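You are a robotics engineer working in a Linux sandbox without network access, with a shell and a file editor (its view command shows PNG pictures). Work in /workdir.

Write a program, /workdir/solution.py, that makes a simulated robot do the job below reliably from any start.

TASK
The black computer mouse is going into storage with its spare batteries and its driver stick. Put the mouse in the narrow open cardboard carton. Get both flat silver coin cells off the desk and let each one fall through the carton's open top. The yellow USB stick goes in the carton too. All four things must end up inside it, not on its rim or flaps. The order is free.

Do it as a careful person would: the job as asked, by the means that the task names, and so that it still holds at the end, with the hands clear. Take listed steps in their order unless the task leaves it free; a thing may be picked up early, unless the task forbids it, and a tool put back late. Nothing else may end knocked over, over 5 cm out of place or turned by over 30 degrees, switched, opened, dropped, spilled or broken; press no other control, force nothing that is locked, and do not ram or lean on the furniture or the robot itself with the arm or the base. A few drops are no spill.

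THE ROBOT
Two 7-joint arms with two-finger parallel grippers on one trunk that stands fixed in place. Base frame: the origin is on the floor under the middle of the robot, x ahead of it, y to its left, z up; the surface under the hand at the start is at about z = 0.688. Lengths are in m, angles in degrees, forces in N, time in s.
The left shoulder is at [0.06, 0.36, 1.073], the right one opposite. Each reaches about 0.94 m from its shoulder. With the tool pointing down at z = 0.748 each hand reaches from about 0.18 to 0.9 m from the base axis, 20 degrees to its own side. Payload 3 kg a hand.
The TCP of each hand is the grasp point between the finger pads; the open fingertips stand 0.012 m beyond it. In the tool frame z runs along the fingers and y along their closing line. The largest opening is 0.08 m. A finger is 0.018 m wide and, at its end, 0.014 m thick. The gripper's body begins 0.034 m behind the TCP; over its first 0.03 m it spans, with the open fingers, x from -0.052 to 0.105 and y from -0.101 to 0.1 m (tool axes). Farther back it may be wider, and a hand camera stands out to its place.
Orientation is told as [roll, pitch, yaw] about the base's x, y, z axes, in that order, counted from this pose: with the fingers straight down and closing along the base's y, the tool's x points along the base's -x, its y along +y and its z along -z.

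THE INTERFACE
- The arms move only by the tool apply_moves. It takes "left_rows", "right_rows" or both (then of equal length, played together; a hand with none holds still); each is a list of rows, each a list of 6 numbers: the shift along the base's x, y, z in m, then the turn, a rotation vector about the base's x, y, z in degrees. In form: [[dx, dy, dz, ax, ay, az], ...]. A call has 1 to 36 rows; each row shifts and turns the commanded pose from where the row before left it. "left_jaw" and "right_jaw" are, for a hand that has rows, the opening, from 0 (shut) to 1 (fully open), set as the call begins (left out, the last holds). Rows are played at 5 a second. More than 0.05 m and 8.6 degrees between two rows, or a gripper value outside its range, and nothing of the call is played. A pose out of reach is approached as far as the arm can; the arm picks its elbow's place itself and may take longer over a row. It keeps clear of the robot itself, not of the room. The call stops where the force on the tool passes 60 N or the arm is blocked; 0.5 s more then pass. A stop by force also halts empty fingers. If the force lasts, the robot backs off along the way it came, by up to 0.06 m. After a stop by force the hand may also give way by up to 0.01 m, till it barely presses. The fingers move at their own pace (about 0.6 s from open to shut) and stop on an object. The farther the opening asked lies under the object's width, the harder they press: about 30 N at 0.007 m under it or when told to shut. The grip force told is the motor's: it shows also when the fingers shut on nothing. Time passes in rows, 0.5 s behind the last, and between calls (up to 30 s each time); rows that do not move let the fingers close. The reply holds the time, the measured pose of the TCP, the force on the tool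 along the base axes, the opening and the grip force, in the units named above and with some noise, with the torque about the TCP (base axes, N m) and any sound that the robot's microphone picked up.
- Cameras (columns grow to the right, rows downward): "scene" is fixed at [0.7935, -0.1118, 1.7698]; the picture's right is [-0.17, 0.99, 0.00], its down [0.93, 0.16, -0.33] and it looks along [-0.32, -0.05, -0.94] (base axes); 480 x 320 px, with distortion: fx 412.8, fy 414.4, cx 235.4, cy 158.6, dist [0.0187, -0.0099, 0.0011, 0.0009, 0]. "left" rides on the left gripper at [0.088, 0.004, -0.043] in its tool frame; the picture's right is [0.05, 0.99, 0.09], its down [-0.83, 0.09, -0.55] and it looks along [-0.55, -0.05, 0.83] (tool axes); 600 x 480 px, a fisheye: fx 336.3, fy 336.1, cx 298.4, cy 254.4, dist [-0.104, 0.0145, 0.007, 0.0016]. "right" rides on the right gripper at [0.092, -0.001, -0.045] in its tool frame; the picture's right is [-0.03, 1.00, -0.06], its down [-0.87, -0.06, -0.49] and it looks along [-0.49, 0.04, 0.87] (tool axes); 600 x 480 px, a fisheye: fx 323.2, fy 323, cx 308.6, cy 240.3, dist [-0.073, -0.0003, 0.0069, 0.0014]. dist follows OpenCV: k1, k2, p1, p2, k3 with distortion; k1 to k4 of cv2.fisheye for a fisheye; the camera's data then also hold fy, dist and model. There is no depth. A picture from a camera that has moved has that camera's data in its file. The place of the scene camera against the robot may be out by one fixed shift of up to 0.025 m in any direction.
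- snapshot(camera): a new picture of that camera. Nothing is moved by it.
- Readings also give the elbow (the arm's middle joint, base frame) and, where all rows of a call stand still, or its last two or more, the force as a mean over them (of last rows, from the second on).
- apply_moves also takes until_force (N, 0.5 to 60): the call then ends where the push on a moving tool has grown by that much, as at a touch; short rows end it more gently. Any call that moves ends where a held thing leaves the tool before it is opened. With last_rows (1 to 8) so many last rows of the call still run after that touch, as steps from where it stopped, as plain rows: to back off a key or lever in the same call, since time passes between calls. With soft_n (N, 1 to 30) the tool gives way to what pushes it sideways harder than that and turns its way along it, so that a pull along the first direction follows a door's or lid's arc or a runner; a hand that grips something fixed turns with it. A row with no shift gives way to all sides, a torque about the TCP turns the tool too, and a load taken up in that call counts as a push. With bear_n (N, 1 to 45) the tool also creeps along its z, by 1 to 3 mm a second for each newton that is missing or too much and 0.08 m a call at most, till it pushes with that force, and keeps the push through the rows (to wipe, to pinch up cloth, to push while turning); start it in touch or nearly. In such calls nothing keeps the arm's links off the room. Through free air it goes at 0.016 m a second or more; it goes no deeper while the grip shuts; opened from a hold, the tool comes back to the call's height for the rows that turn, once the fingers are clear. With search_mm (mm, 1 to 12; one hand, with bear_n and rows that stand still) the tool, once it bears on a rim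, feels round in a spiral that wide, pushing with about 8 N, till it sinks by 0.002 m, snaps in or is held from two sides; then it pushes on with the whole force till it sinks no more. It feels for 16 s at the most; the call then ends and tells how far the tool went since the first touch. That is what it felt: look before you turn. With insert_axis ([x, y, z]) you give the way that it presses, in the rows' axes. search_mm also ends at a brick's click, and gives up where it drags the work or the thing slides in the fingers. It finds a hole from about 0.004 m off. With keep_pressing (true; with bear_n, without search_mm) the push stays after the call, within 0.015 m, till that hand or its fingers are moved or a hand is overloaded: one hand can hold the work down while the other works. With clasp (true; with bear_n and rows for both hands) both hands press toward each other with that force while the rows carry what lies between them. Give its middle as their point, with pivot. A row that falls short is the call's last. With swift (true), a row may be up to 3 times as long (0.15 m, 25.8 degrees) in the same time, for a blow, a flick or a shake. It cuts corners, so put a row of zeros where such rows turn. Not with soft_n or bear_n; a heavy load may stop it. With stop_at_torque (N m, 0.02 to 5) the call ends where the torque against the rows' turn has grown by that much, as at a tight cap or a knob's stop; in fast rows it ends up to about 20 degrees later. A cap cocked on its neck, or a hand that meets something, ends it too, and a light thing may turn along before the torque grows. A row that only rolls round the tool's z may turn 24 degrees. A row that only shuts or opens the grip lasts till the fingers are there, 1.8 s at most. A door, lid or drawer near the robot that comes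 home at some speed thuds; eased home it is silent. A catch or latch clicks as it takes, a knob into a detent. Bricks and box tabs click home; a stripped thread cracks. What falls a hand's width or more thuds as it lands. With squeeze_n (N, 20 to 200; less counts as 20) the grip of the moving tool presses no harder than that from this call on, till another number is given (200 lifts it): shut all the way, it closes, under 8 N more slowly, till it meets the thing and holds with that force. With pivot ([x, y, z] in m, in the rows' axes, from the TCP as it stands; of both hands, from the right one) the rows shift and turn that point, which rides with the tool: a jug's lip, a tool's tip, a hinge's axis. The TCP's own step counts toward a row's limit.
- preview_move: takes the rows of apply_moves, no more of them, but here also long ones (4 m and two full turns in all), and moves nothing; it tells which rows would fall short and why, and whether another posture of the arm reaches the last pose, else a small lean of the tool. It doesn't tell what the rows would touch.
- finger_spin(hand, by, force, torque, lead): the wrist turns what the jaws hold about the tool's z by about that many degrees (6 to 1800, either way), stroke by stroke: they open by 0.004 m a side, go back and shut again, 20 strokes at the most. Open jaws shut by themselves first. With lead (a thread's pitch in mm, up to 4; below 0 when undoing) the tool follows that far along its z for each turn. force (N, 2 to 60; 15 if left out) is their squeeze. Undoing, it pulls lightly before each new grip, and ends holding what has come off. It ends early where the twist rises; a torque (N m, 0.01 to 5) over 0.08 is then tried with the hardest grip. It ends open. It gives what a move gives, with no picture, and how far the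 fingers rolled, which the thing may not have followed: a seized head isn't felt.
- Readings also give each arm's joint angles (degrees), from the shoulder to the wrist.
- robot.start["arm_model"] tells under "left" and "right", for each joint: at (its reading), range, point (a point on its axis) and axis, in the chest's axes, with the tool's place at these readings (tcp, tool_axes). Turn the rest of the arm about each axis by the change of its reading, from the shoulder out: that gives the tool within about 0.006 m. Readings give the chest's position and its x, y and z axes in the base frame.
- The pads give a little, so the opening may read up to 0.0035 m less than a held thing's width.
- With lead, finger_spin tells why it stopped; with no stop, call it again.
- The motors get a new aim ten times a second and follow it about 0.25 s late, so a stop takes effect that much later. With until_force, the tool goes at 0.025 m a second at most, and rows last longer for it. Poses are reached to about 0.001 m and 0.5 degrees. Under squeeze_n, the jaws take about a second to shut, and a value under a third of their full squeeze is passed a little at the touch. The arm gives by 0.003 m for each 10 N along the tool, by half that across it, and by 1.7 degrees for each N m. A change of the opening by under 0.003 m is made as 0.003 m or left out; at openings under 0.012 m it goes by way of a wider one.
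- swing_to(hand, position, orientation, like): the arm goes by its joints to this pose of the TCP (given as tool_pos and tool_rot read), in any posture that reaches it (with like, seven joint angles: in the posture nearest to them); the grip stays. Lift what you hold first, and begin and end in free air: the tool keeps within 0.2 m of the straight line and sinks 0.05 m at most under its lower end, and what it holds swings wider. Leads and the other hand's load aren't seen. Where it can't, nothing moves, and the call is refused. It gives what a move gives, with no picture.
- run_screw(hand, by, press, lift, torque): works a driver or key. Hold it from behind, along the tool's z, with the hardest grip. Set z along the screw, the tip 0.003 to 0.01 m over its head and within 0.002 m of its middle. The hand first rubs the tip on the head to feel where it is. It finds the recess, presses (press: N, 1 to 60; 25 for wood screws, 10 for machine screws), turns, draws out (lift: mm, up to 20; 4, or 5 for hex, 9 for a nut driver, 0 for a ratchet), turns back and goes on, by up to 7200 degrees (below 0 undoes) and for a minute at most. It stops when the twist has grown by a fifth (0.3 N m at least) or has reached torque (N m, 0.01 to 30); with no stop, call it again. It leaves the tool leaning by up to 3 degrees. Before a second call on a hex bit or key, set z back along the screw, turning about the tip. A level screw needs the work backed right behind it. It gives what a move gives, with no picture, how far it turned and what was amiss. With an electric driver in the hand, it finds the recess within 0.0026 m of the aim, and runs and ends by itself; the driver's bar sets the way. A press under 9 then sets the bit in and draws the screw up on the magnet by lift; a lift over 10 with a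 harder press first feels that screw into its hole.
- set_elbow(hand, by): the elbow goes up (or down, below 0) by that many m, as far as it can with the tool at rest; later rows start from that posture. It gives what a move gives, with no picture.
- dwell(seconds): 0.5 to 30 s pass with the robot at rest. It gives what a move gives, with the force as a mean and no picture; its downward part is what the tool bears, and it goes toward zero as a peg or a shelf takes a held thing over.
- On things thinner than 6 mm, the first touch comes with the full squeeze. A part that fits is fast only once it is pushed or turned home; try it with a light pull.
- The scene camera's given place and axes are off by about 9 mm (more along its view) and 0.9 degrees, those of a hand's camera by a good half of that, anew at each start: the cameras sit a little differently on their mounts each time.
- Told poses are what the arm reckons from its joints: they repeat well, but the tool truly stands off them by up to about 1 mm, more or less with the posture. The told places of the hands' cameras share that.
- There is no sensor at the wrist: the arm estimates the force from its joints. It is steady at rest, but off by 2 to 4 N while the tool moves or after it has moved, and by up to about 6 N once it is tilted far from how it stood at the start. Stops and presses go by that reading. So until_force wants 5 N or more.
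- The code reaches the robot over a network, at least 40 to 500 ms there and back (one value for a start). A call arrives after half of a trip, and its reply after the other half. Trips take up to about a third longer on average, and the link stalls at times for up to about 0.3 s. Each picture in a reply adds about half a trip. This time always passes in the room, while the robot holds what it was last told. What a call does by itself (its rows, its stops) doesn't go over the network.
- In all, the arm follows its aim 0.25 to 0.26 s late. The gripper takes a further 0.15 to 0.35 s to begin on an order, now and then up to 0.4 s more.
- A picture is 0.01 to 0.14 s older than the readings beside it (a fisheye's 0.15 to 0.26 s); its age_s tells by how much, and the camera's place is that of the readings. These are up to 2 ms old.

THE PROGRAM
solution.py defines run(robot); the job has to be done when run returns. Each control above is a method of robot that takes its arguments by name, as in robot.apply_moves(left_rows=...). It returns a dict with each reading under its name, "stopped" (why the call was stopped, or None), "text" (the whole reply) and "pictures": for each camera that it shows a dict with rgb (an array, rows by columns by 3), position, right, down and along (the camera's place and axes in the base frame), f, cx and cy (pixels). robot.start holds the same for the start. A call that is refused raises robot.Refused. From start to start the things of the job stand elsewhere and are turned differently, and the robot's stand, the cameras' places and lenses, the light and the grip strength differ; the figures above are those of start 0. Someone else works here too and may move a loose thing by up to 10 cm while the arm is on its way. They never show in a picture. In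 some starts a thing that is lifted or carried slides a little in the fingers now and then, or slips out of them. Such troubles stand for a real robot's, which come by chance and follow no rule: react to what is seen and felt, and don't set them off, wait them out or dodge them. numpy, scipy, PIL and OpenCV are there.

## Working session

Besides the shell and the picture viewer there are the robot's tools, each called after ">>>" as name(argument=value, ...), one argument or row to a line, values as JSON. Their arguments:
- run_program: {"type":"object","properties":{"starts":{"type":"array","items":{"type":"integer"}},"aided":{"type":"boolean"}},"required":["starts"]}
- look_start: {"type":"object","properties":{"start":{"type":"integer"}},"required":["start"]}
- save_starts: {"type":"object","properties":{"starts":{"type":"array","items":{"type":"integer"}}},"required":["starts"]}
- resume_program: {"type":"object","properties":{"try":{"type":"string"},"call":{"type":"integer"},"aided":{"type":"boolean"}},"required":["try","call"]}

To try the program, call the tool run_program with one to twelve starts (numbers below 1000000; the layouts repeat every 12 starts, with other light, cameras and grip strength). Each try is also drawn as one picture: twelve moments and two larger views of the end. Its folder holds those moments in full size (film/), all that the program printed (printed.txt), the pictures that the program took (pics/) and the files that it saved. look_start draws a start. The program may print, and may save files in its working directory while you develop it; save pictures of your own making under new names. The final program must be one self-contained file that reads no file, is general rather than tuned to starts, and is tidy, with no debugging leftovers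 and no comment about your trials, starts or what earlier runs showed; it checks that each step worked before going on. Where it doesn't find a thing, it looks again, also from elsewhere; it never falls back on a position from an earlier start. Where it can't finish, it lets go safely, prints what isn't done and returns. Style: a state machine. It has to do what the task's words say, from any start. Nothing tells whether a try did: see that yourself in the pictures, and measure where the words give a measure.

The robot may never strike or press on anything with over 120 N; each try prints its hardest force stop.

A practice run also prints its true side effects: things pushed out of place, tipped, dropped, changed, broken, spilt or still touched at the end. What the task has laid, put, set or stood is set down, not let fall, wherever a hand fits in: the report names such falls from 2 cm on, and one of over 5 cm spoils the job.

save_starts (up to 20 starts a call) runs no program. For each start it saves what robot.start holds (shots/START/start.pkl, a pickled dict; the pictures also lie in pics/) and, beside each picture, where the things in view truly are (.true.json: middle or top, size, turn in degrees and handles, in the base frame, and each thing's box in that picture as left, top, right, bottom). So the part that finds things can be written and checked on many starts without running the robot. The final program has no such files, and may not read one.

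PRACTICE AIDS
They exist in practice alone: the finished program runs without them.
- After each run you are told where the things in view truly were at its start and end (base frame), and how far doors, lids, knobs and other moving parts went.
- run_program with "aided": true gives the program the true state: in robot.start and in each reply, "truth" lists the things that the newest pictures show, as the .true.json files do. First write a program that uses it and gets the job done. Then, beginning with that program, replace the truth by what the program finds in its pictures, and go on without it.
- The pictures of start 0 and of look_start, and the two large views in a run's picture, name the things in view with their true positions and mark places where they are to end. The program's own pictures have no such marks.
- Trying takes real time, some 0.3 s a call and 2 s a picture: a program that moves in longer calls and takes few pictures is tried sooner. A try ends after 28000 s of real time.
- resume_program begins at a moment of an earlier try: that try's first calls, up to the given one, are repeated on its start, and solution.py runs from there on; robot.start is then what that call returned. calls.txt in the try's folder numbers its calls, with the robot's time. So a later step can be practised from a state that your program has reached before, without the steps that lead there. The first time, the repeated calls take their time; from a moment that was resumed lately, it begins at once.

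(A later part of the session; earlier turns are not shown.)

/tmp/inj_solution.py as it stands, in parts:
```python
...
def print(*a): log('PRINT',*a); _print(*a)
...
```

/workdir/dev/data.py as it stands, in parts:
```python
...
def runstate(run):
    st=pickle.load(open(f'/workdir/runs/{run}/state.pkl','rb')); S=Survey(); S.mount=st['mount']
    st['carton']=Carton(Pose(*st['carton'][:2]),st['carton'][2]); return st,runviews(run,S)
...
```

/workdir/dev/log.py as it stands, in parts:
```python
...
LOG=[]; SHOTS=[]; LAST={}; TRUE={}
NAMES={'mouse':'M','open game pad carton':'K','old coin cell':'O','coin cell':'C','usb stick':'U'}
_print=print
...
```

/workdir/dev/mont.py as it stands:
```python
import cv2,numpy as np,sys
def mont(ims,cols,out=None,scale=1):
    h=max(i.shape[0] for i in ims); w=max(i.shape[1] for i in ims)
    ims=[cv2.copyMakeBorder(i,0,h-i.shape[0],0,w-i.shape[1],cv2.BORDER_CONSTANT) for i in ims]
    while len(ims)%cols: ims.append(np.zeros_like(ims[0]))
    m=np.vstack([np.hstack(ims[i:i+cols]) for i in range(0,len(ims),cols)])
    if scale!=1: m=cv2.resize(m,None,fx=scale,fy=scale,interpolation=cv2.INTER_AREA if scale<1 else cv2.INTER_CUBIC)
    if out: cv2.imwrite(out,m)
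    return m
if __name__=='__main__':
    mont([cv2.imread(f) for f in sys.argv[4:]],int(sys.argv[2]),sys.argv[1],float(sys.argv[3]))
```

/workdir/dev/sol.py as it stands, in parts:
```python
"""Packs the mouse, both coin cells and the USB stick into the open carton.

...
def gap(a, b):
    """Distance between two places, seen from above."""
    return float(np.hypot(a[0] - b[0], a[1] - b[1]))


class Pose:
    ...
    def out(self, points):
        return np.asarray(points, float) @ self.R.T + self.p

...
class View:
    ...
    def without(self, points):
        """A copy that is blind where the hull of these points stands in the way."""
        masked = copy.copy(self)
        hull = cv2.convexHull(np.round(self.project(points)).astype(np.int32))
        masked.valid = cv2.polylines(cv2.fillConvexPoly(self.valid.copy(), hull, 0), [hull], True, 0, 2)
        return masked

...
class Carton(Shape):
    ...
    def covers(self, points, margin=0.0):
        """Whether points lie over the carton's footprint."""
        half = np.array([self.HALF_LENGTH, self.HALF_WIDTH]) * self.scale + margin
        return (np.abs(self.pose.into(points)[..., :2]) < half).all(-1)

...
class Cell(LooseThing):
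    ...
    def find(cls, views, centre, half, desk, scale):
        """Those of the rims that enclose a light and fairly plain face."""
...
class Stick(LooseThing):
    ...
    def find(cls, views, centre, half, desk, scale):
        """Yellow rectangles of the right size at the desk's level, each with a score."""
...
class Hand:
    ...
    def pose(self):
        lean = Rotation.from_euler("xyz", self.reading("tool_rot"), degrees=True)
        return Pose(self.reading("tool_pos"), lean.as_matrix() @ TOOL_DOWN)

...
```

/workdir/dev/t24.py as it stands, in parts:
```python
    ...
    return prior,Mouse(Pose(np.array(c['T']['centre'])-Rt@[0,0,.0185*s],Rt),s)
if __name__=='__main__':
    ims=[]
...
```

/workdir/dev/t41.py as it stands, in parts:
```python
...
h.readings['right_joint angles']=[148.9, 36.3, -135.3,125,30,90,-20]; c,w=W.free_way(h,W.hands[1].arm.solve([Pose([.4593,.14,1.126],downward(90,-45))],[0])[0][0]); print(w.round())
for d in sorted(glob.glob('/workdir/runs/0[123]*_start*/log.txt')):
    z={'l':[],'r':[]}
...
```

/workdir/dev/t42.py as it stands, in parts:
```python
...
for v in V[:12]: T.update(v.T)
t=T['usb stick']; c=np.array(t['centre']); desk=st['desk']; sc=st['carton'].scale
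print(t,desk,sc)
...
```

View /workdir/dev/o.png

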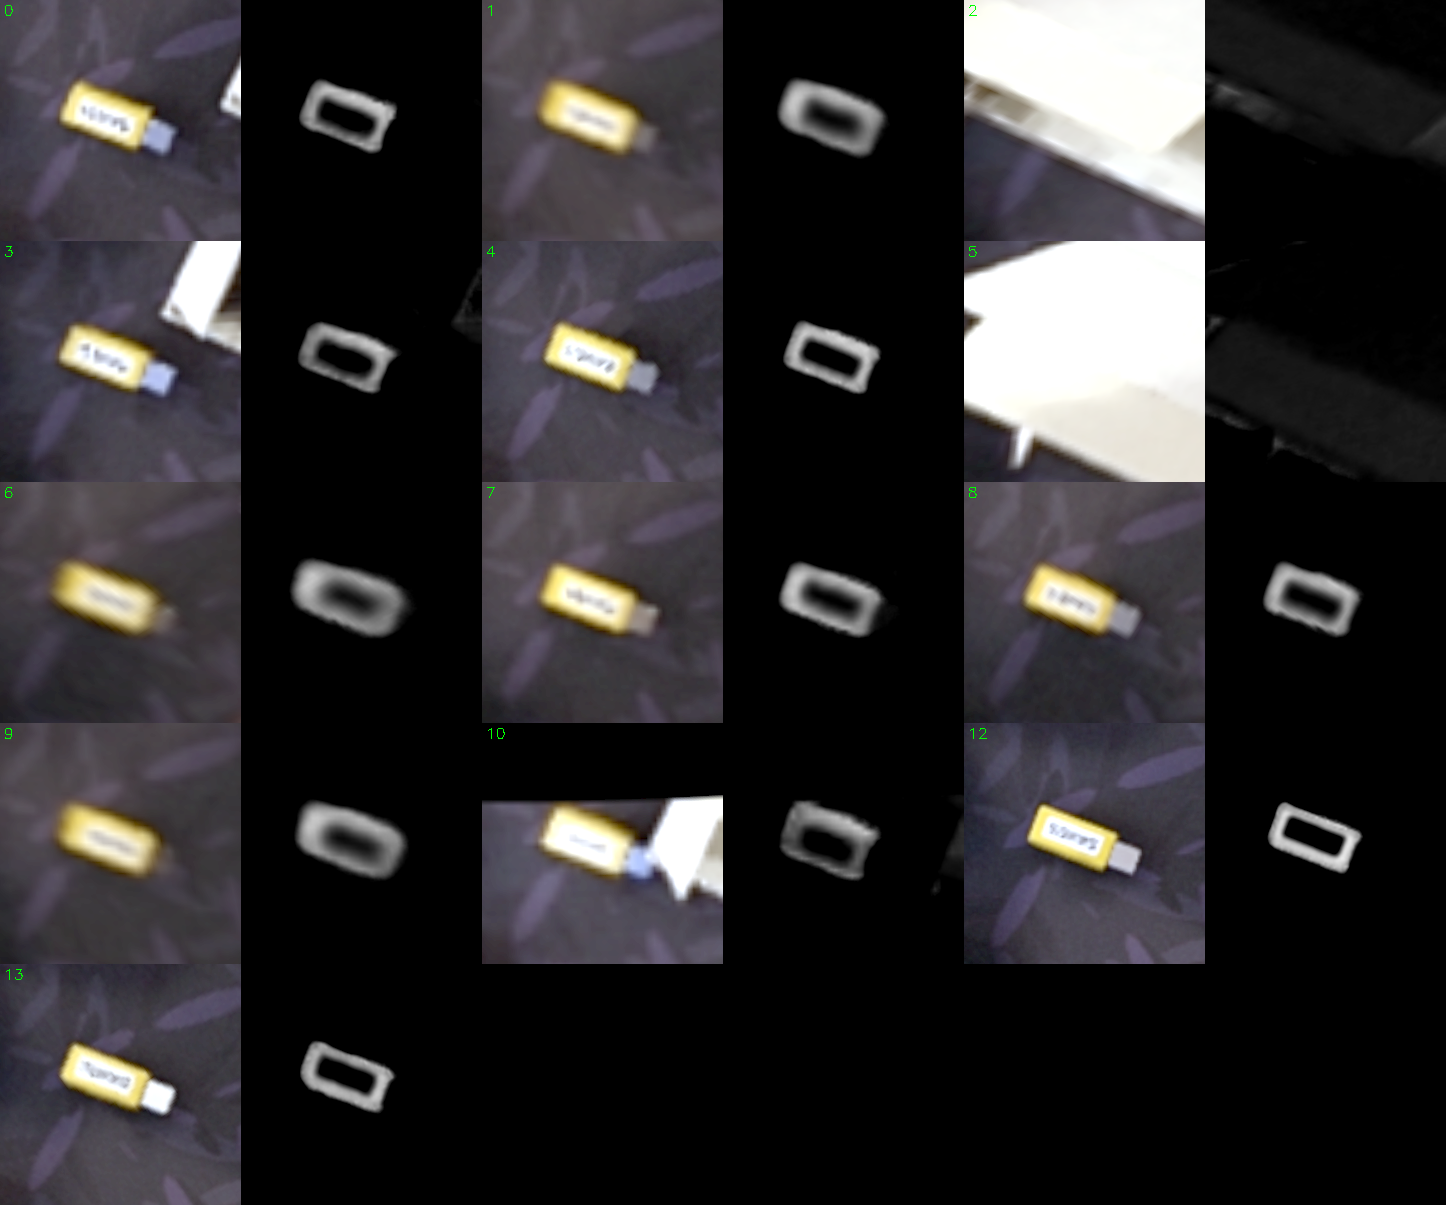

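```bash
cd /workdir/dev; cat > t44.py <<'E'
from data import *
from multiprocessing import Pool
def one(run):
    try: st,V=runstate(run)
    except Exception as e: return []
    T={}
    for v in V[:10]: T.update(v.T)
    if 'clutter' not in st: return []
    cl=st['clutter']; desk=st['desk']; K=st['carton']; out=[]
    views=[v.without(K.screen) for v in V[:10]]
    for kind,names in ((Cell,('coin cell','old coin cell')),(Stick,('usb stick',))):
        for th,s in kind.find(views,*kind.SEARCH_AREA,desk,K.scale):
            if s<kind.FROM_AFAR or K.covers(th.pose.p): continue
            true=any(n in T and gap(np.array(T[n]['centre']),th.pose.p)<.015 for n in names)
            there=cl[np.linalg.norm((cl-th.pose.p)[:,:2],axis=1)<.02]
            out.append((run,kind.NAME,true,round(s,2),len(there),np.round(th.pose.p[:2],2).tolist()))
    return out
if __name__=='__main__':
    runs=[os.path.basename(r) for r in sorted(glob.glob('/workdir/runs/0[123]*')) if os.path.exists(r+'/state.pkl') and os.path.basename(r)>='018']
    with Pool(2) as p: R=sum(p.map(one,runs),[])
    print(len(runs))
    print('true with clutter:'); [print(r) for r in R if r[2] and r[4]>0]
    print('true scores', {k:np.percentile([r[3] for r in R if r[2] and r[1]==k],[0,5,25,50]) for k in ('coin cell','USB stick')})
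    print('false:'); [print(r) for r in R if not r[2]]
E
python3 t44.py
```

```text
77
true with clutter:
('031_start77', 'USB stick', True, 0.73, 1, [0.62, -0.03])
('031_start80', 'USB stick', True, 0.75, 4, [0.6, -0.03])
true scores {'coin cell': array([0.56  , 0.7465, 0.82  , 0.88  ]), 'USB stick': array([0.54 , 0.618, 0.67 , 0.7  ])}
false:
('021_start36', 'coin cell', False, 0.59, 0, [0.73, 0.57])
('021_start40', 'USB stick', False, 0.43, 0, [0.11, 0.46])
('025_start51', 'USB stick', False, 0.43, 0, [0.36, 0.23])
('025_start53', 'USB stick', False, 0.43, 0, [0.19, -0.12])
('027_start51', 'USB stick', False, 0.59, 0, [0.36, 0.23])
('027_start51', 'USB stick', False, 0.66, 0, [0.24, -0.02])
('029_start66', 'USB stick', False, 0.5, 0, [0.32, 0.21])
('030_start66', 'USB stick', False, 0.72, 0, [0.32, 0.21])
('031_start66', 'USB stick', False, 0.64, 0, [0.32, 0.21])
```

```bash
cd /workdir; grep -n "==\|PRINT\|TRUE M\|refit\|meeting\|stop" runs/031_start78/log.txt | awk -F: '$1>200' | cut -c1-170 | tail -130
```

```text
201: 231.3 #150 == do_recover
202: 231.3 #150 == do_inspect
212: 238.4 #157 == do_pick
226: 255.3 #172   apply l [0.5269, 0.3205, 0.8102] [0, 0, 0] w 0.0359 F [1.1, -0.9, 0.0] stopped in row 9 (left hand): the force on the tool changed by as much as was ask
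229: 263.1 #174 == do_release
245: 284.6 #187 == do_verify
253: 293.1 #193 == do_choose
254: 293.1 #193 == do_inspect
264: 301.3 #200 == do_choose
265: 301.3 #200 == do_inspect
275: 308.7 #207 == do_pick
292: 328.1 #223   apply l [0.479, 0.213, 0.8099] [0, 0, 8] w 0.0333 F [0.1, -0.5, 0.7] stopped in row 9 (left hand): the force on the tool changed by as much as was asked
294: 334.7 #225   apply l [0.4791, 0.2137, 0.9971] [0, 0, 8] w 0.0057 F [0.2, -0.7, 0.4] stopped in row 17 (left hand): the held thing left the tool; the commanded pose i
296: 334.7 #225 PRINT pick: the USB stick slipped out of the fingers
297: 334.7 #225 == do_recover
299: 336.4 #226 == do_inspect
309: 343.4 #233 == do_pick
326: 362.8 #249   apply l [0.4815, 0.2147, 0.8098] [0, 0, 8] w 0.0341 F [-1.5, 0.5, 0.8] stopped in row 10 (left hand): the force on the tool changed by as much as was as
329: 369.9 #251 == do_release
344: 386.5 #262 == do_verify
350: 390.9 #266 == do_choose
351: 390.9 #266 == do_inspect
372: 414.8 #284 == do_pick
395: 450.2 #303 == do_hand_over
396: 450.2 #303    meeting 38 0 0 [0.46   0.2381 0.2008] 90
413: 473.9 #317    refit [0.4599 0.2026 0.9622] 44 [25.  0. 26.] 0.71 6 0.44
422: 493.1 #327    refit [0.4609 0.2628 1.0874] 45 [49. -0. 26.] 0.73 7 0.48
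423: 493.1 #327 == do_release
432: 505.1 #332   swing l [0.4883, 0.3756, 1.2664] [2, 9, -42] w 0.0473 F [1.1, 0.4, -0.1] stopped (left hand): the held thing left the tool; the commanded pose is now th
433: 505.1 #332    TRUE M [0.584, 0.315, 0.815] 69.0 169
437: 505.1 #332 PRINT release: the mouse slipped out of the fingers
438: 505.1 #332 == do_recover
439: 505.1 #332 == do_inspect
458: 521.4 #348 == do_pick
476: 554.0 #364 PRINT pick: the mouse is no longer where it was
477: 554.0 #364 == do_recover
479: 558.3 #365 == do_choose
480: 558.3 #365 == do_inspect
501: 578.9 #383 == do_choose
502: 578.9 #383 == do_search
555: 655.0 #431 == do_choose
556: 655.0 #431 == do_inspect
580: 691.1 #452 == do_pick
581: 691.1 #452 PRINT pick: the left hand finds no free way to the mouse
582: 691.1 #452 == do_recover
583: 691.1 #452 == do_choose
584: 691.1 #452 == do_inspect
605: 725.6 #470 == do_pick
606: 725.6 #470 PRINT pick: the left hand finds no free way to the mouse
607: 725.6 #470 == do_nudge
617: 761.0 #478    TRUE M [0.508, 0.238, 0.815] 64.0 169 ('left', array([ 12., -79.,  14.]), array([ 12., -67.,  14.]))
620: 768.9 #480 == do_choose
621: 768.9 #480 == do_inspect
651: 808.5 #507 == do_pick
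671: 843.6 #525 == do_set_down
676: 851.8 #528   apply r [0.4889, 0.2204, 0.8389] [0, 15, 180] w 0.0718 F [-0.8, 0.3, 0.9] stopped in row 13 (right hand): the force on the tool changed by as much as wa
678: 854.0 #529    TRUE M [0.469, 0.22, 0.815] 87.0 169 ('right', array([-28.,   0.,  13.]), array([-26.,   0.,  18.]))
680: 857.7 #530 == do_choose
681: 857.7 #530 == do_inspect
702: 879.7 #549 == do_pick
720: 909.9 #565 == do_hand_over
721: 909.9 #565    meeting 38 0 0 [0.46   0.2719 0.1689] 90
726: 917.2 #568    TRUE M [0.461, 0.145, 0.993] -180.0 131 ('right', array([26., -1., 16.]), array([31., -1., 17.]))
727: 918.8 #569   apply r [0.459, 0.2256, 0.9727] [0, -53, 90] w 0.0582 F [-0.2, -1.6, -0.8] stopped in row 6 (right hand): the held thing left the tool; the commanded po
728: 918.8 #569    TRUE M [0.469, 0.265, 0.815] -149.0 169
729: 918.8 #569 PRINT hand_over: the mouse slipped out of the fingers
730: 918.8 #569 == do_recover
732: 921.8 #570 == do_inspect
753: 941.8 #588 == do_pick
776: 984.2 #606 == do_hand_over
777: 984.2 #606    meeting 38 0 0 [0.46   0.3114 0.1685] 90
790:1002.5 #618    refit [0.4608 0.2729 0.9313] 135 [25. -0.  4.] 0.59 3 0.45
799:1021.6 #628    refit [0.4593 0.3304 1.09  ] 137 [51.  1. 22.] 0.69 3 0.41
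800:1021.6 #628 == do_release
808:1031.2 #632   swing l [0.4454, 0.3797, 1.1922] [-14, -22, -53] w 0.0465 F [-0.4, -0.5, -0.3] stopped (left hand): the held thing left the tool; the commanded pose is 
809:1031.2 #632    TRUE M [0.225, 0.444, 0.555] -39.0 119
810:1031.2 #632 PRINT release: the mouse slipped out of the fingers
811:1031.2 #632 == do_recover
812:1031.2 #632 == do_inspect
815:1033.0 #633    TRUE M [-0.079, 0.699, 0.017] -108.0 0
831:1047.2 #647 == do_choose
832:1047.2 #647 == do_search
887:1127.8 #697 == do_choose
888:1127.8 #697 == do_search
946:1207.8 #750 == do_choose
947:1207.8 #750 == do_search
1003:1284.7 #801 == do_choose
1004:1284.7 #801 == do_search
1059:1356.7 #851 == do_choose
1060:1356.7 #851 == do_choose
1061:1356.7 #851 == do_finish
1065:1366.7 #853 PRINT Not done: one mouse is not in the carton.
```

```bash
cd /workdir; sed -n '395,437p;776,812p' runs/031_start78/log.txt | cut -c1-190
```

```text
 450.2 #303 == do_hand_over
 450.2 #303    meeting 38 0 0 [0.46   0.2381 0.2008] 90
 450.2 #303    detour 118.1 287.2 0.0
 450.2 #303    detour 118.1 9.3 0.0
 450.2 #303    way 9.3 5
 452.4 #304   swing r [0.5312, -0.2842, 1.2467] [0, 0, 1] w 0.0598 F [-1.8, 0.7, -1.4]  
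 456.8 #305   swing r [0.6201, -0.2004, 1.2968] [0, 0, 0] w 0.0598 F [0.8, 0.3, -0.5]  
 458.5 #306   swing r [0.5399, -0.0293, 1.2109] [16, -16, 43] w 0.0598 F [-0.5, 1.0, -1.3]  
 460.6 #307   swing r [0.4601, 0.1408, 1.1242] [0, -45, 90] w 0.0588 F [-0.5, -1.4, -1.3]  
 462.4 #308   apply r [0.4601, 0.1409, 1.0604] [0, -45, 90] w 0.0588 F [-0.9, 0.6, 0.0]  
 464.6 #309   apply r [0.46, 0.2181, 0.9827] [0, -45, 90] w 0.0588 F [-0.8, -1.1, -1.7]  
 464.6 #309    way 0.0 3
 466.3 #310   swing l [0.4396, 0.3467, 1.2108] [-9, -25, -52] w 0.0276 F [-1.4, 0.2, -0.6]  
 468.2 #311   swing l [0.4604, 0.2946, 1.125] [0, -45, -90] w 0.0276 F [-1.7, -1.3, -1.5]  
 470.2 #312   apply l [0.4598, 0.2946, 1.0536] [0, -45, -90] w 0.0801 F [-2.6, -1.2, -0.4]  
 471.7 #313   apply l [0.4596, 0.273, 1.0337] [0, -45, -90] w 0.0801 F [-2.0, -1.3, -0.7]  
 472.8 #315   snap 85 left
 473.9 #317   snap 86 right
 473.9 #317    refit [0.4599 0.2026 0.9622] 44 [25.  0. 26.] 0.71 6 0.44
 477.5 #318   apply l [0.4617, 0.2595, 1.0179] [-1, -46, -90] w 0.0801 F [-2.2, -1.0, -1.7]  
 479.8 #319   apply l [0.4609, 0.2372, 0.9991] [-2, -46, -89] w 0.0801 F [-2.3, -1.4, -1.5]  
 482.8 #320   apply l [0.4605, 0.2371, 0.9988] [-2, -46, -89] w 0.0588 F [-2.5, 0.4, -1.1]  
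 484.9 #321   apply r [0.4602, 0.2179, 0.9828] [0, -45, 90] w 0.0798 F [-1.9, -1.1, -1.2]  
 487.9 #322   apply r [0.4598, 0.1407, 1.1242] [0, -45, 90] w 0.0798 F [-1.3, -1.3, -0.3]  
 490.9 #323   apply l [0.4605, 0.2945, 1.1249] [0, -45, -90] w 0.0588 F [-1.9, -1.0, -2.9]  
 491.9 #325   snap 87 left
 493.1 #327   snap 88 right
 493.1 #327    refit [0.4609 0.2628 1.0874] 45 [49. -0. 26.] 0.73 7 0.48
 493.1 #327 == do_release
 493.1 #327    way 0.0 3
 497.0 #328   swing r [0.4397, -0.1298, 1.2111] [4, -30, 75] w 0.0798 F [-0.5, 1.1, 1.2]  
 498.8 #329   swing r [0.4194, -0.4005, 1.2973] [0, -15, 62] w 0.0798 F [0.2, 1.8, -0.7]  
 498.8 #329    > plan (165, '[0.688, 0.287, 0.986][0, -1, 144]', 0.068, [-44, 28, 66, 85, -25, 85, -194]) 0.3s
 498.8 #329    detour inf 0.0 11.5
 498.8 #329    way 11.5 7
 501.4 #330   swing l [0.4404, 0.347, 1.2109] [-16, -16, -43] w 0.0588 F [-1.3, -1.3, -1.6]  
 503.3 #331   swing l [0.4198, 0.4006, 1.2972] [0, 0, 0] w 0.0588 F [-1.4, -0.7, -1.8]  
 505.1 #332   swing l [0.4883, 0.3756, 1.2664] [2, 9, -42] w 0.0473 F [1.1, 0.4, -0.1] stopped (left hand): the held thing left the tool; the commanded pose is now the measured  ['heard: thu
 505.1 #332    TRUE M [0.584, 0.315, 0.815] 69.0 169
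 505.1 #332    TRUE K [0.688, 0.285, 0.909] 55.0 1
 505.1 #332    TRUE O [0.701, 0.264, 0.802] -14.0 179
 505.1 #332    TRUE C [0.687, 0.284, 0.803] 37.0 1
 505.1 #332 PRINT release: the mouse slipped out of the fingers
 984.2 #606 == do_hand_over
 984.2 #606    meeting 38 0 0 [0.46   0.3114 0.1685] 90
 984.2 #606    way 22.8 3
 986.3 #607   swing r [0.5122, 0.2411, 1.176] [0, -38, 110] w 0.0715 F [-0.4, -0.2, -0.7]  
 988.1 #608   swing r [0.4601, 0.1897, 1.125] [0, -53, 90] w 0.0715 F [-0.1, -1.0, -1.4]  
 990.3 #609   apply r [0.4609, 0.1907, 1.0286] [0, -53, 90] w 0.0715 F [-1.1, -1.2, -1.7]  
 992.4 #610   apply r [0.4603, 0.2776, 0.9615] [0, -53, 90] w 0.0715 F [-0.7, -1.0, -2.6]  
 992.4 #610    way 0.0 3
 994.3 #611   swing l [0.4409, 0.3839, 1.2115] [-9, -25, -52] w 0.02 F [-1.5, -1.3, -1.9]  
 996.4 #612   swing l [0.4607, 0.3677, 1.1249] [0, -45, -90] w 0.02 F [-2.2, -1.3, -2.0]  
 998.7 #613   apply l [0.4598, 0.3672, 1.0219] [0, -45, -90] w 0.0801 F [-1.8, -2.3, -0.4]  
1000.3 #614   apply l [0.4602, 0.347, 1.0015] [0, -45, -90] w 0.0801 F [-1.8, -1.4, -0.7]  
1001.3 #616   snap 158 left
1002.5 #618   snap 159 right
1002.5 #618    refit [0.4608 0.2729 0.9313] 135 [25. -0.  4.] 0.59 3 0.45
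1006.2 #619   apply l [0.46, 0.3319, 0.9869] [1, -45, -91] w 0.0801 F [-1.3, 0.7, -1.5]  
1008.5 #620   apply l [0.4609, 0.3097, 0.9668] [1, -45, -90] w 0.0801 F [-1.1, -1.4, -2.7]  
1011.5 #621   apply l [0.461, 0.3097, 0.9668] [1, -45, -90] w 0.0585 F [-0.9, -1.5, -2.6]  
1013.5 #622   apply r [0.4604, 0.2777, 0.9614] [0, -53, 90] w 0.0801 F [-0.7, 0.0, -1.2]  
1016.4 #623   apply r [0.4598, 0.1898, 1.1251] [0, -53, 90] w 0.0801 F [-0.7, -0.5, -1.2]  
1019.4 #624   apply l [0.4604, 0.3677, 1.1249] [0, -45, -90] w 0.0585 F [-2.2, -0.9, -2.1]  
1020.4 #626   snap 160 left
1021.6 #628   snap 161 right
1021.6 #628    refit [0.4593 0.3304 1.09  ] 137 [51.  1. 22.] 0.69 3 0.41
1021.6 #628 == do_release
1021.6 #628    way 0.0 4
1025.8 #629   swing r [0.4462, -0.0062, 1.182] [5, -40, 79] w 0.0801 F [0.0, -0.8, -1.7]  
1027.2 #630   swing r [0.433, -0.2032, 1.2395] [4, -27, 70] w 0.0801 F [-0.3, 1.7, -1.3]  
1028.8 #631   swing r [0.4197, -0.3995, 1.2971] [0, -15, 62] w 0.0801 F [-1.0, 1.9, -1.3]  
1028.8 #631    > plan (164, '[0.693, 0.281, 0.986][0, -1, 144]', 0.068, [-41, 28, 64, 83, -25, 85, -194]) 0.3s
1028.8 #631    detour inf 0.0 10.1
1028.8 #631    way 10.1 7
1031.2 #632   swing l [0.4454, 0.3797, 1.1922] [-14, -22, -53] w 0.0465 F [-0.4, -0.5, -0.3] stopped (left hand): the held thing left the tool; the commanded pose is now the measured  ['hear
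1031.2 #632    TRUE M [0.225, 0.444, 0.555] -39.0 119
1031.2 #632 PRINT release: the mouse slipped out of the fingers
1031.2 #632 == do_recover
1031.2 #632 == do_inspect
```

```bash
cd /workdir; cat dev/src/40_hand.py; sed -n 110,310p dev/src/30_room.py
```

```text
# ---------------------------------------------------------------- moving the hands

class Setback(Exception):
    """A step did not work out as planned."""


class Blocked(Setback):
    """Something stands in a hand's way."""


def rows_between(start, end, speed):
    """Rows for a straight move that starts and ends softly."""
    step = start.step_to(end)
    size = max(np.linalg.norm(step[:3]) / (speed / 5), np.linalg.norm(step[3:]) / min(8, 3 + 30 * speed), 0.1)
    count = int(np.ceil(size + 2 * min(1, size)))
    pace = np.minimum(np.minimum(np.arange(count) + 1, count - np.arange(count)), 3)
    return np.outer(pace / pace.sum(), step)


class Hand:
    """One arm with its gripper. Both hands share the dict of latest readings."""

    def __init__(self, name, robot, readings):
        self.name, self.robot, self.readings = name, robot, readings
        chest = Pose(readings["chest position"], np.transpose(readings["chest axes"]))
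        self.arm = Kinematics(readings["arm_model"][name], chest)
        self.side = float(np.sign(self.arm.shoulder[1]))
        self.lens = self.pose.inverse() @ self.view(readings).pose
        self.load = None            # the held thing, placed in the tool frame
        self.lost = None            # a thing that has slipped out, where it left the fingers
        self.way_back = []          # poses that lead back to free air, the nearest last

    def reading(self, key):
        return np.array(self.readings[f"{self.name}_{key}"], float)

    @property
    def pose(self):
        lean = Rotation.from_euler("xyz", self.reading("tool_rot"), degrees=True)
        return Pose(self.reading("tool_pos"), lean.as_matrix() @ TOOL_DOWN)

    @property
    def width(self):
        return float(self.reading("width"))

    @property
    def posture(self):
        return self.reading("joint angles")

    def view(self, reply):
        return View(self.name, reply["pictures"][self.name], self.pose, self.width)

    def boxes(self, opening=None):
        """The bare hand at that opening; without one, the hand as it is now, with its load."""
        boxes = hand_boxes(self.width if opening is None else opening, self.lens.p)
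        if opening is None and self.load:
            return np.vstack([boxes, [(self.load.points.min(0), self.load.points.max(0))]])
        return boxes

    @property
    def points(self):
        """Points on the arm, the hand and its load."""
        centres, radii = self.arm.links(self.posture[None])
        balls = centres[0] + radii[:, None] * unit(list(itertools.product((-1, 0, 1), repeat=3)))[:, None]
        return np.vstack([balls.reshape(-1, 3)] + [self.pose.out(box_edges(*box)) for box in self.boxes()])

    def call(self, control, **arguments):
        """Runs one of the robot's controls and gives the reason why it stopped, if it did."""
        try:
            self.readings.update(getattr(self.robot, control)(**arguments))
        except self.robot.Refused as refusal:
            return f"refused: {refusal}"
        self.check_grip()
        return self.readings["stopped"]

    def check_grip(self):
        if not self.load:
            return
        gone = "left the tool" in (self.readings["stopped"] or "")
        if gone or self.width < 0.6 * self.load.GRIP_RANGE[0] * self.load.scale:
            self.lost, self.load = self.load.carried(self.pose), None
            raise Setback(f"the {self.lost.NAME} slipped out of the fingers")

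    def check_arrival(self, target, stopped, tolerance=0.004):
        step = self.pose.step_to(target)
        if np.linalg.norm(step[:3]) > tolerance or np.linalg.norm(step[3:]) > 750 * tolerance:
            raise Blocked(f"the {self.name} hand fell short of its aim ({stopped or 'out of reach'})")

    def play(self, rows, opening=None, **options):
        if opening is not None:
            options[f"{self.name}_jaw"] = float(np.clip(opening / MAX_OPENING, 0, 1))
        for first in range(0, len(rows), 36):
            options[f"{self.name}_rows"] = np.asarray(rows[first:first + 36]).tolist()
            stopped = self.call("apply_moves", **options)
            if stopped:
                return stopped
        return None

    def move(self, target, speed=0.2, opening=None, **options):
        return self.play(np.vstack([rows_between(self.pose, target, speed), np.zeros(6)]), opening, **options)

    def reach(self, target, speed, opening=None, **options):
        self.check_arrival(target, self.move(target, speed, opening, **options))

    def follow(self, poses, speed, opening=None, **options):
        """Leaves free air through these poses and remembers the way back."""
        for pose in poses:
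            self.way_back.append(self.pose)
            self.reach(pose, speed, opening, **options)

    def swing_along(self, postures, target):
        """Swings through a chain of postures to the target; a piece that is refused is done in rows."""
        for posture, pose in zip(postures[1:], self.arm.poses(postures)[1:-1] + [target]):
            lean = Rotation.from_matrix(pose.R @ TOOL_DOWN).as_euler("xyz", degrees=True)
            stopped = self.call("swing_to", hand=self.name, position=pose.p.tolist(), orientation=lean.tolist(),
                                like=posture.tolist())
            if stopped and stopped.startswith("refused"):
                stopped = self.move(pose)
            self.check_arrival(pose, stopped, 0.004 if pose is target else 0.03)

    def back_out(self):
        """Returns to free air along the way that it came."""
        path = [self.pose] + [pose for pose in reversed(self.way_back) if pose.p[2] > self.pose.p[2] + 0.002]
        if path[1:]:
            self.play(np.vstack([rows_between(a, b, np.clip(1.5 * np.linalg.norm(b.p - a.p), 0.04, 0.15))
                                 for a, b in zip(path, path[1:])]))
        self.way_back = []

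    def set_opening(self, opening, **options):
        self.play(np.zeros((6, 6)), opening, **options)

    def grip(self, thing, squeeze):
        """Shuts on a thing and checks the hold by the opening."""
        opening = self.width
        self.set_opening(0, squeeze_n=squeeze)
        if not thing.GRIP_RANGE[0] < self.width / thing.scale < thing.GRIP_RANGE[1]:
            self.set_opening(opening)
            raise Setback(f"the {self.name} hand missed the {thing.NAME}")
        self.load = thing.carried(self.pose.inverse())

    def let_go(self, opening):
        self.load = None
        self.set_opening(opening)

    def put_down(self, depth):
        """Lowers the load till it touches, by that much at most, lets go and gives it as it then lies."""
        self.way_back.append(self.pose)
        self.move(self.pose.shifted(-depth * Z), 0.02, until_force=5)
        thing = self.load.carried(self.pose)
        self.let_go(min(self.width + 0.02, MAX_OPENING))
        self.back_out()
        return thing



class Room:
    """What the robot keeps clear of: the desk, exactly known shapes and roughly seen points.

    Its costs grow as the clearance shrinks, and are infinite at a collision."""

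    def __init__(self, desk, exact, rough):
        self.desk, self.exact, self.rough = desk, exact, rough
        self.tree = cKDTree(np.vstack([exact, rough]))

    def hand_cost(self, poses, boxes):
        corners = np.vstack([box_corners(*box) for box in boxes[FINGER_BOXES:]])
        exact, rough, lowest = 0.02, np.full(len(self.rough), 0.02), 0.02
        for pose in poses:
            lowest = min(lowest, pose.out(corners)[:, 2].min() - self.desk)
            exact = min(exact, box_distances(pose, boxes, self.exact).min(initial=1))
            if min(lowest, exact) < 0.002:
                return np.inf
            rough = np.minimum(rough, box_distances(pose, boxes, self.rough))
        if (rough == 0).sum() > 60:
            return np.inf
        return (80 * (1 - exact / 0.02) ** 3 + 40 * (1 - lowest / 0.02) ** 3
                + 10 * np.sqrt(((1 - rough / 0.02) ** 3).sum()))

    def arm_costs(self, arm, postures):
        centres, radii = arm.links(postures)
        clear = np.minimum(self.tree.query(centres, distance_upper_bound=0.12)[0], centres[..., 2] - self.desk - 0.02)
        clear = (clear - radii).min(1)
        return np.where(clear < -0.01, np.inf, 100 * np.maximum(1 - clear / 0.045, 0) ** 2)


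# ---------------------------------------------------------------- planning

Route = namedtuple("Route", "cost poses opening posture", defaults=(None, None, None))
SWIVELS = (0, -25, 25, -45, 45, -60, 60)


def best_route(arm, options, room, boxes):
    """The cheapest of the routes that the arm can follow without a collision, with its first posture.

    boxes gives the hand's shape for an opening."""
    options = sorted(options, key=lambda option: option.cost)
    best = Route(np.inf)
    for first in range(0, len(options), 40):
        batch = [option for option in options[first:first + 40] if option.cost < best.cost]
        if not batch:
            break
        ends = [option.poses[k] for option in batch for _ in SWIVELS for k in (0, -1)]
        postures, slack = arm.solve(ends, np.tile(np.repeat(SWIVELS, 2), len(batch)))
        for option, q, spare in zip(batch, postures.reshape(len(batch), -1, 2, 7),
                                    slack.reshape(len(batch), -1, 2).min(2)):
            usable = (spare > 3) & (np.abs(q[:, 0, 3:] - q[:, 1, 3:]).max(1) < 80)
            if not usable.any() or option.cost >= best.cost:
                continue
            way = np.linspace(q[:, 0], q[:, 1], 7)
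            awkward = 0.3 * np.abs(SWIVELS) + 2 * np.maximum(15 - spare, 0) + 15 * (np.abs(q[:, 0, 2]) > 110)
            costs = (np.where(usable, option.cost + awkward, np.inf)
                     + room.arm_costs(arm, way.reshape(-1, 7)).reshape(7, -1).max(0))
            if costs.min() < best.cost:
                total = costs.min() + room.hand_cost(between(option.poses, 0.015), boxes(option.opening))
                if total < best.cost:
                    best = option._replace(cost=total, posture=q[costs.argmin(), 0])
    return best


def downward(yaw, pitch=0.0, roll=0.0):
    """Tool axes with the fingers down. The camera stands opposite the yaw; a pitch above zero raises it."""
    return turn(Z, yaw) @ turn(X, roll) @ turn(Y, pitch) @ TOOL_DOWN


def viewing_options(hand, eye, target):
    """Poses in which the camera faces the target from the eye's place or from nearer the shoulder.

    The hand had best stay over the target or the near edge of the desk: beyond are the monitor and the shelves."""
    for yaw, pitch, back in itertools.product(range(-180, 180, 30), (-25, -10, 5, 20), (0, 0.05, 0.1, 0.16)):
        R, place = downward(yaw, pitch), eye + back * unit(hand.arm.shoulder + 0.2 * Z - eye)
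        pose = Pose(place - R @ hand.lens.p, R)
        askew = np.degrees(np.arccos(unit(target - place) @ R @ hand.lens.R @ unit([0, -0.15, 1])))
        astray = max(min(gap(pose.p, target) - 0.04, pose.p[0] - 0.55), 0)
        if askew < 28:
            yield Route(askew + 0.15 * abs(yaw) + 1000 * back + 800 * astray, [pose])


def pinch_options(thing, cruise):
    """Routes down to a flat thing; leaning fingers meet it with their lowest corner."""
    narrow = thing.WIDTH * thing.scale + 0.014
    if isinstance(thing, Cell):
        grips = [(yaw, 0, narrow) for yaw in np.arange(-180, 180, 7.5)]
    else:
        along = heading(thing.pose.R[:, 0])
        grips = [(along + yaw, roll, narrow) for yaw in (0, 180) for roll in (0, 5, -5)]
        grips += [(along + yaw, 0, MAX_OPENING) for yaw in (90, -90)]
    pitches = (0, 8, -8, 15, -15, 22, -21, -25, -28, -31, 30, -34, 38)
    for (yaw, roll, opening), pitch in itertools.product(grips, pitches):
        R = downward(yaw, pitch, roll)
        corner = np.array([-np.clip(pitch / 20, -1, 1) * (PAD_HALF - 0.002), 0, TIP])
        drop = np.abs(R[2]) @ [PAD_HALF, opening / 2 + 0.008, TIP]
        goal = Pose(thing.pose.p - R @ corner, R).at_height(thing.pose.p[2] + drop)
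        near, middle = goal @ Pose(-0.03 * Z), goal @ Pose(-0.09 * Z)
        cost = abs(pitch) + 4 * abs(roll) + 0.03 * abs(wrap(yaw)) + 1000 * (opening - narrow)
        yield Route(cost, [middle.at_height(cruise), middle, near, goal], opening)


def waist_options(mouse, cruise):
    """Routes down to a grip across the mouse: at the rear of its buttons or, if it is overturned, by its sole's rim."""
    over = turn(X, 180 * mouse.overturned)
    grip = [Buttons.REAR * mouse.scale + 0.002, 0, 0.002 if mouse.overturned else 0.012 * mouse.scale + TIP]
    up, inward = mouse.pose.R @ over @ Z, unit([-0.2, -np.sign(mouse.pose.p[1]), 0])
    for yaw, pitch, roll, aside in itertools.product((0, 180), (0, 8, -8, 16), (0, 3, -3), (0, 0.06)):
        goal = mouse.pose @ Pose(grip, over @ downward(yaw, pitch, roll))
        near, middle = goal.shifted(0.035 * up), goal.shifted(0.09 * up + aside * inward)
        cost = abs(pitch) + 5 * abs(roll) + 50 * aside + yaw
        yield Route(cost, [middle.at_height(cruise), middle, near, goal], MAX_OPENING)


def held_over(giver):
    """The half turn about its length of a mouse that is held from below, else no turn."""
    return turn(X, 180 * (giver.load.pose.R[2, 2] > 0))


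def nose_grip(giver):
    """The second hand's grip in the held mouse's frame: from the nose, just short of the first hand's fingers."""
    mouse = giver.load
    pads = mouse.pose.into(box_corners(*giver.boxes()[0]))
    return Pose([pads[:, 0].max() + 0.0035 + TIP, 0, 0.02 * mouse.scale], held_over(giver) @ downward(180, -90))


def way_in(goal, run_up, cruise, opening=None):
    """The route that comes down from the cruising height and ends with a run along the fingers."""
    before = goal @ Pose(-run_up * Z)
    return Route(0, [before.at_height(max(cruise, before.p[2])), before, goal], opening)


def lowest_clear_pose(pose, up, boxes, points, margin):
    """The pose to which the hand can come down along a line without nearing the points."""
    local, way = pose.into(points)[:, None], np.where(np.abs(up @ pose.R) < 1e-6, 1e-6, up @ pose.R)
    a, b = (local - boxes[:, 0] + margin) / way, (local - boxes[:, 1] - margin) / way
    first, last = np.minimum(a, b).max(2), np.maximum(a, b).min(2)
    return pose.shifted(up * last[first < last].max(initial=0))


def release_options(carton, hand):
    """Routes that lower the hand's load into the carton as deep as the hand fits.

    A long load that leans goes in slantwise, along a line through the middle of the mouth."""
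    opening = min(hand.width + 0.009, MAX_OPENING)
    load, boxes = hand.load.points, hand.boxes(opening)
    rim = np.linspace(CARTON_EDGES[:, 0], CARTON_EDGES[:, 1], 3).reshape(-1, 3)
    rim = carton.place(np.unique(rim[rim[:, 2] > Carton.RIM - 0.001], axis=0))
    mouth = np.array([Carton.FLAP[0], Carton.TUCK[1], Carton.FLAP[2]]) * carton.scale - 0.001
    for yaw, forward, along in itertools.product(range(0, 360, 15), (-8, 0, 8, 16, 28), range(-40, 41, 8)):
        R = turn(Y, along) @ turn(X, forward) @ downward(yaw)
        spread = load @ R.T
        heights = spread[:, 2]
        slant = np.array([np.tan(np.radians(0.55 * along)) * (np.ptp(heights) > 0.07), 0, 1])
        shadow = spread - spread[:, 2:] * slant
        play = (mouth - np.ptp(shadow, axis=0) / 2)[:2].min()
        if play < 0.002:
            continue
        in_mouth = Pose(mouth[2] * Z - (shadow.min(0) + shadow.max(0)) / 2, R)
        on_floor = carton.pose @ in_mouth.shifted((0.015 - heights.min() - mouth[2]) * slant)
        up = carton.pose.R @ slant
        goal = lowest_clear_pose(on_floor, up, boxes, rim, 0.007)
        above = goal.shifted(up * max(carton.top + 0.02 - heights.min() - goal.p[2], 0.03))
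        fall, behind_lid = goal.p[2] + heights.mean() - carton.pose.p[2], max(R[1, 0], 0)
        cost = 1000 * fall + 200 * max(1 - play / 0.016, 0) ** 2 + np.hypot(forward, along) + 30 * behind_lid
        yield Route(cost, [above, goal], opening)


def nudge_options(mouse, hand, slides, cruise):
    """Routes on which the fingers come down beside the mouse and push it; each slide is a shift and its cost."""
    opening = 0.02
    boxes, tips = hand.boxes(opening), mouse.pose.p[2] + (-0.018 if mouse.overturned else 0.005)
    for (shift, cost), yaw, pitch in itertools.product(slides, range(0, 360, 45), (0, 20, -20, 35, -32)):
        R = downward(heading(shift) + yaw, pitch)
        within = Pose(mouse.pose.p, R).at_height(tips + np.abs(R[2]) @ [PAD_HALF, 0, TIP])
        start = lowest_clear_pose(within, -unit(shift), boxes[:FINGER_BOXES], mouse.points, 0.008)
        touch = start.shifted(0.012 * unit(shift))
        if min(box_distances(pose, boxes[FINGER_BOXES:], mouse.points).min() for pose in (start, touch)) > 0.003:
            one_finger = yaw % 180 > 0
            yield Route(cost + 100 * np.linalg.norm(shift) + abs(pitch) + 30 * one_finger,
                        [start.at_height(cruise), start.shifted(0.03 * Z), start, start.shifted(shift)], opening)


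def set_down_options(hand, places, cruise):
    """Routes that lay the hand's load flat on one of the places, each of which comes with a cost."""
    opening, load = min(hand.width + 0.02, MAX_OPENING), hand.load.points
    pitch = min(range(-30, 46, 3), key=lambda pitch: np.ptp(load @ downward(0, pitch)[2]))
    under = -(load @ downward(0, pitch)[2]).min()
    for (place, cost), yaw in itertools.product(places, range(-180, 180, 45)):
        R = downward(yaw, pitch)
        goal = Pose(place - R @ load.mean(0), R).at_height(place[2] + under)
        askew = abs(heading(R @ hand.load.pose.R[:, 0]))
        yield Route(cost + 0.2 * askew, [goal.at_height(cruise + under), goal], opening)
```

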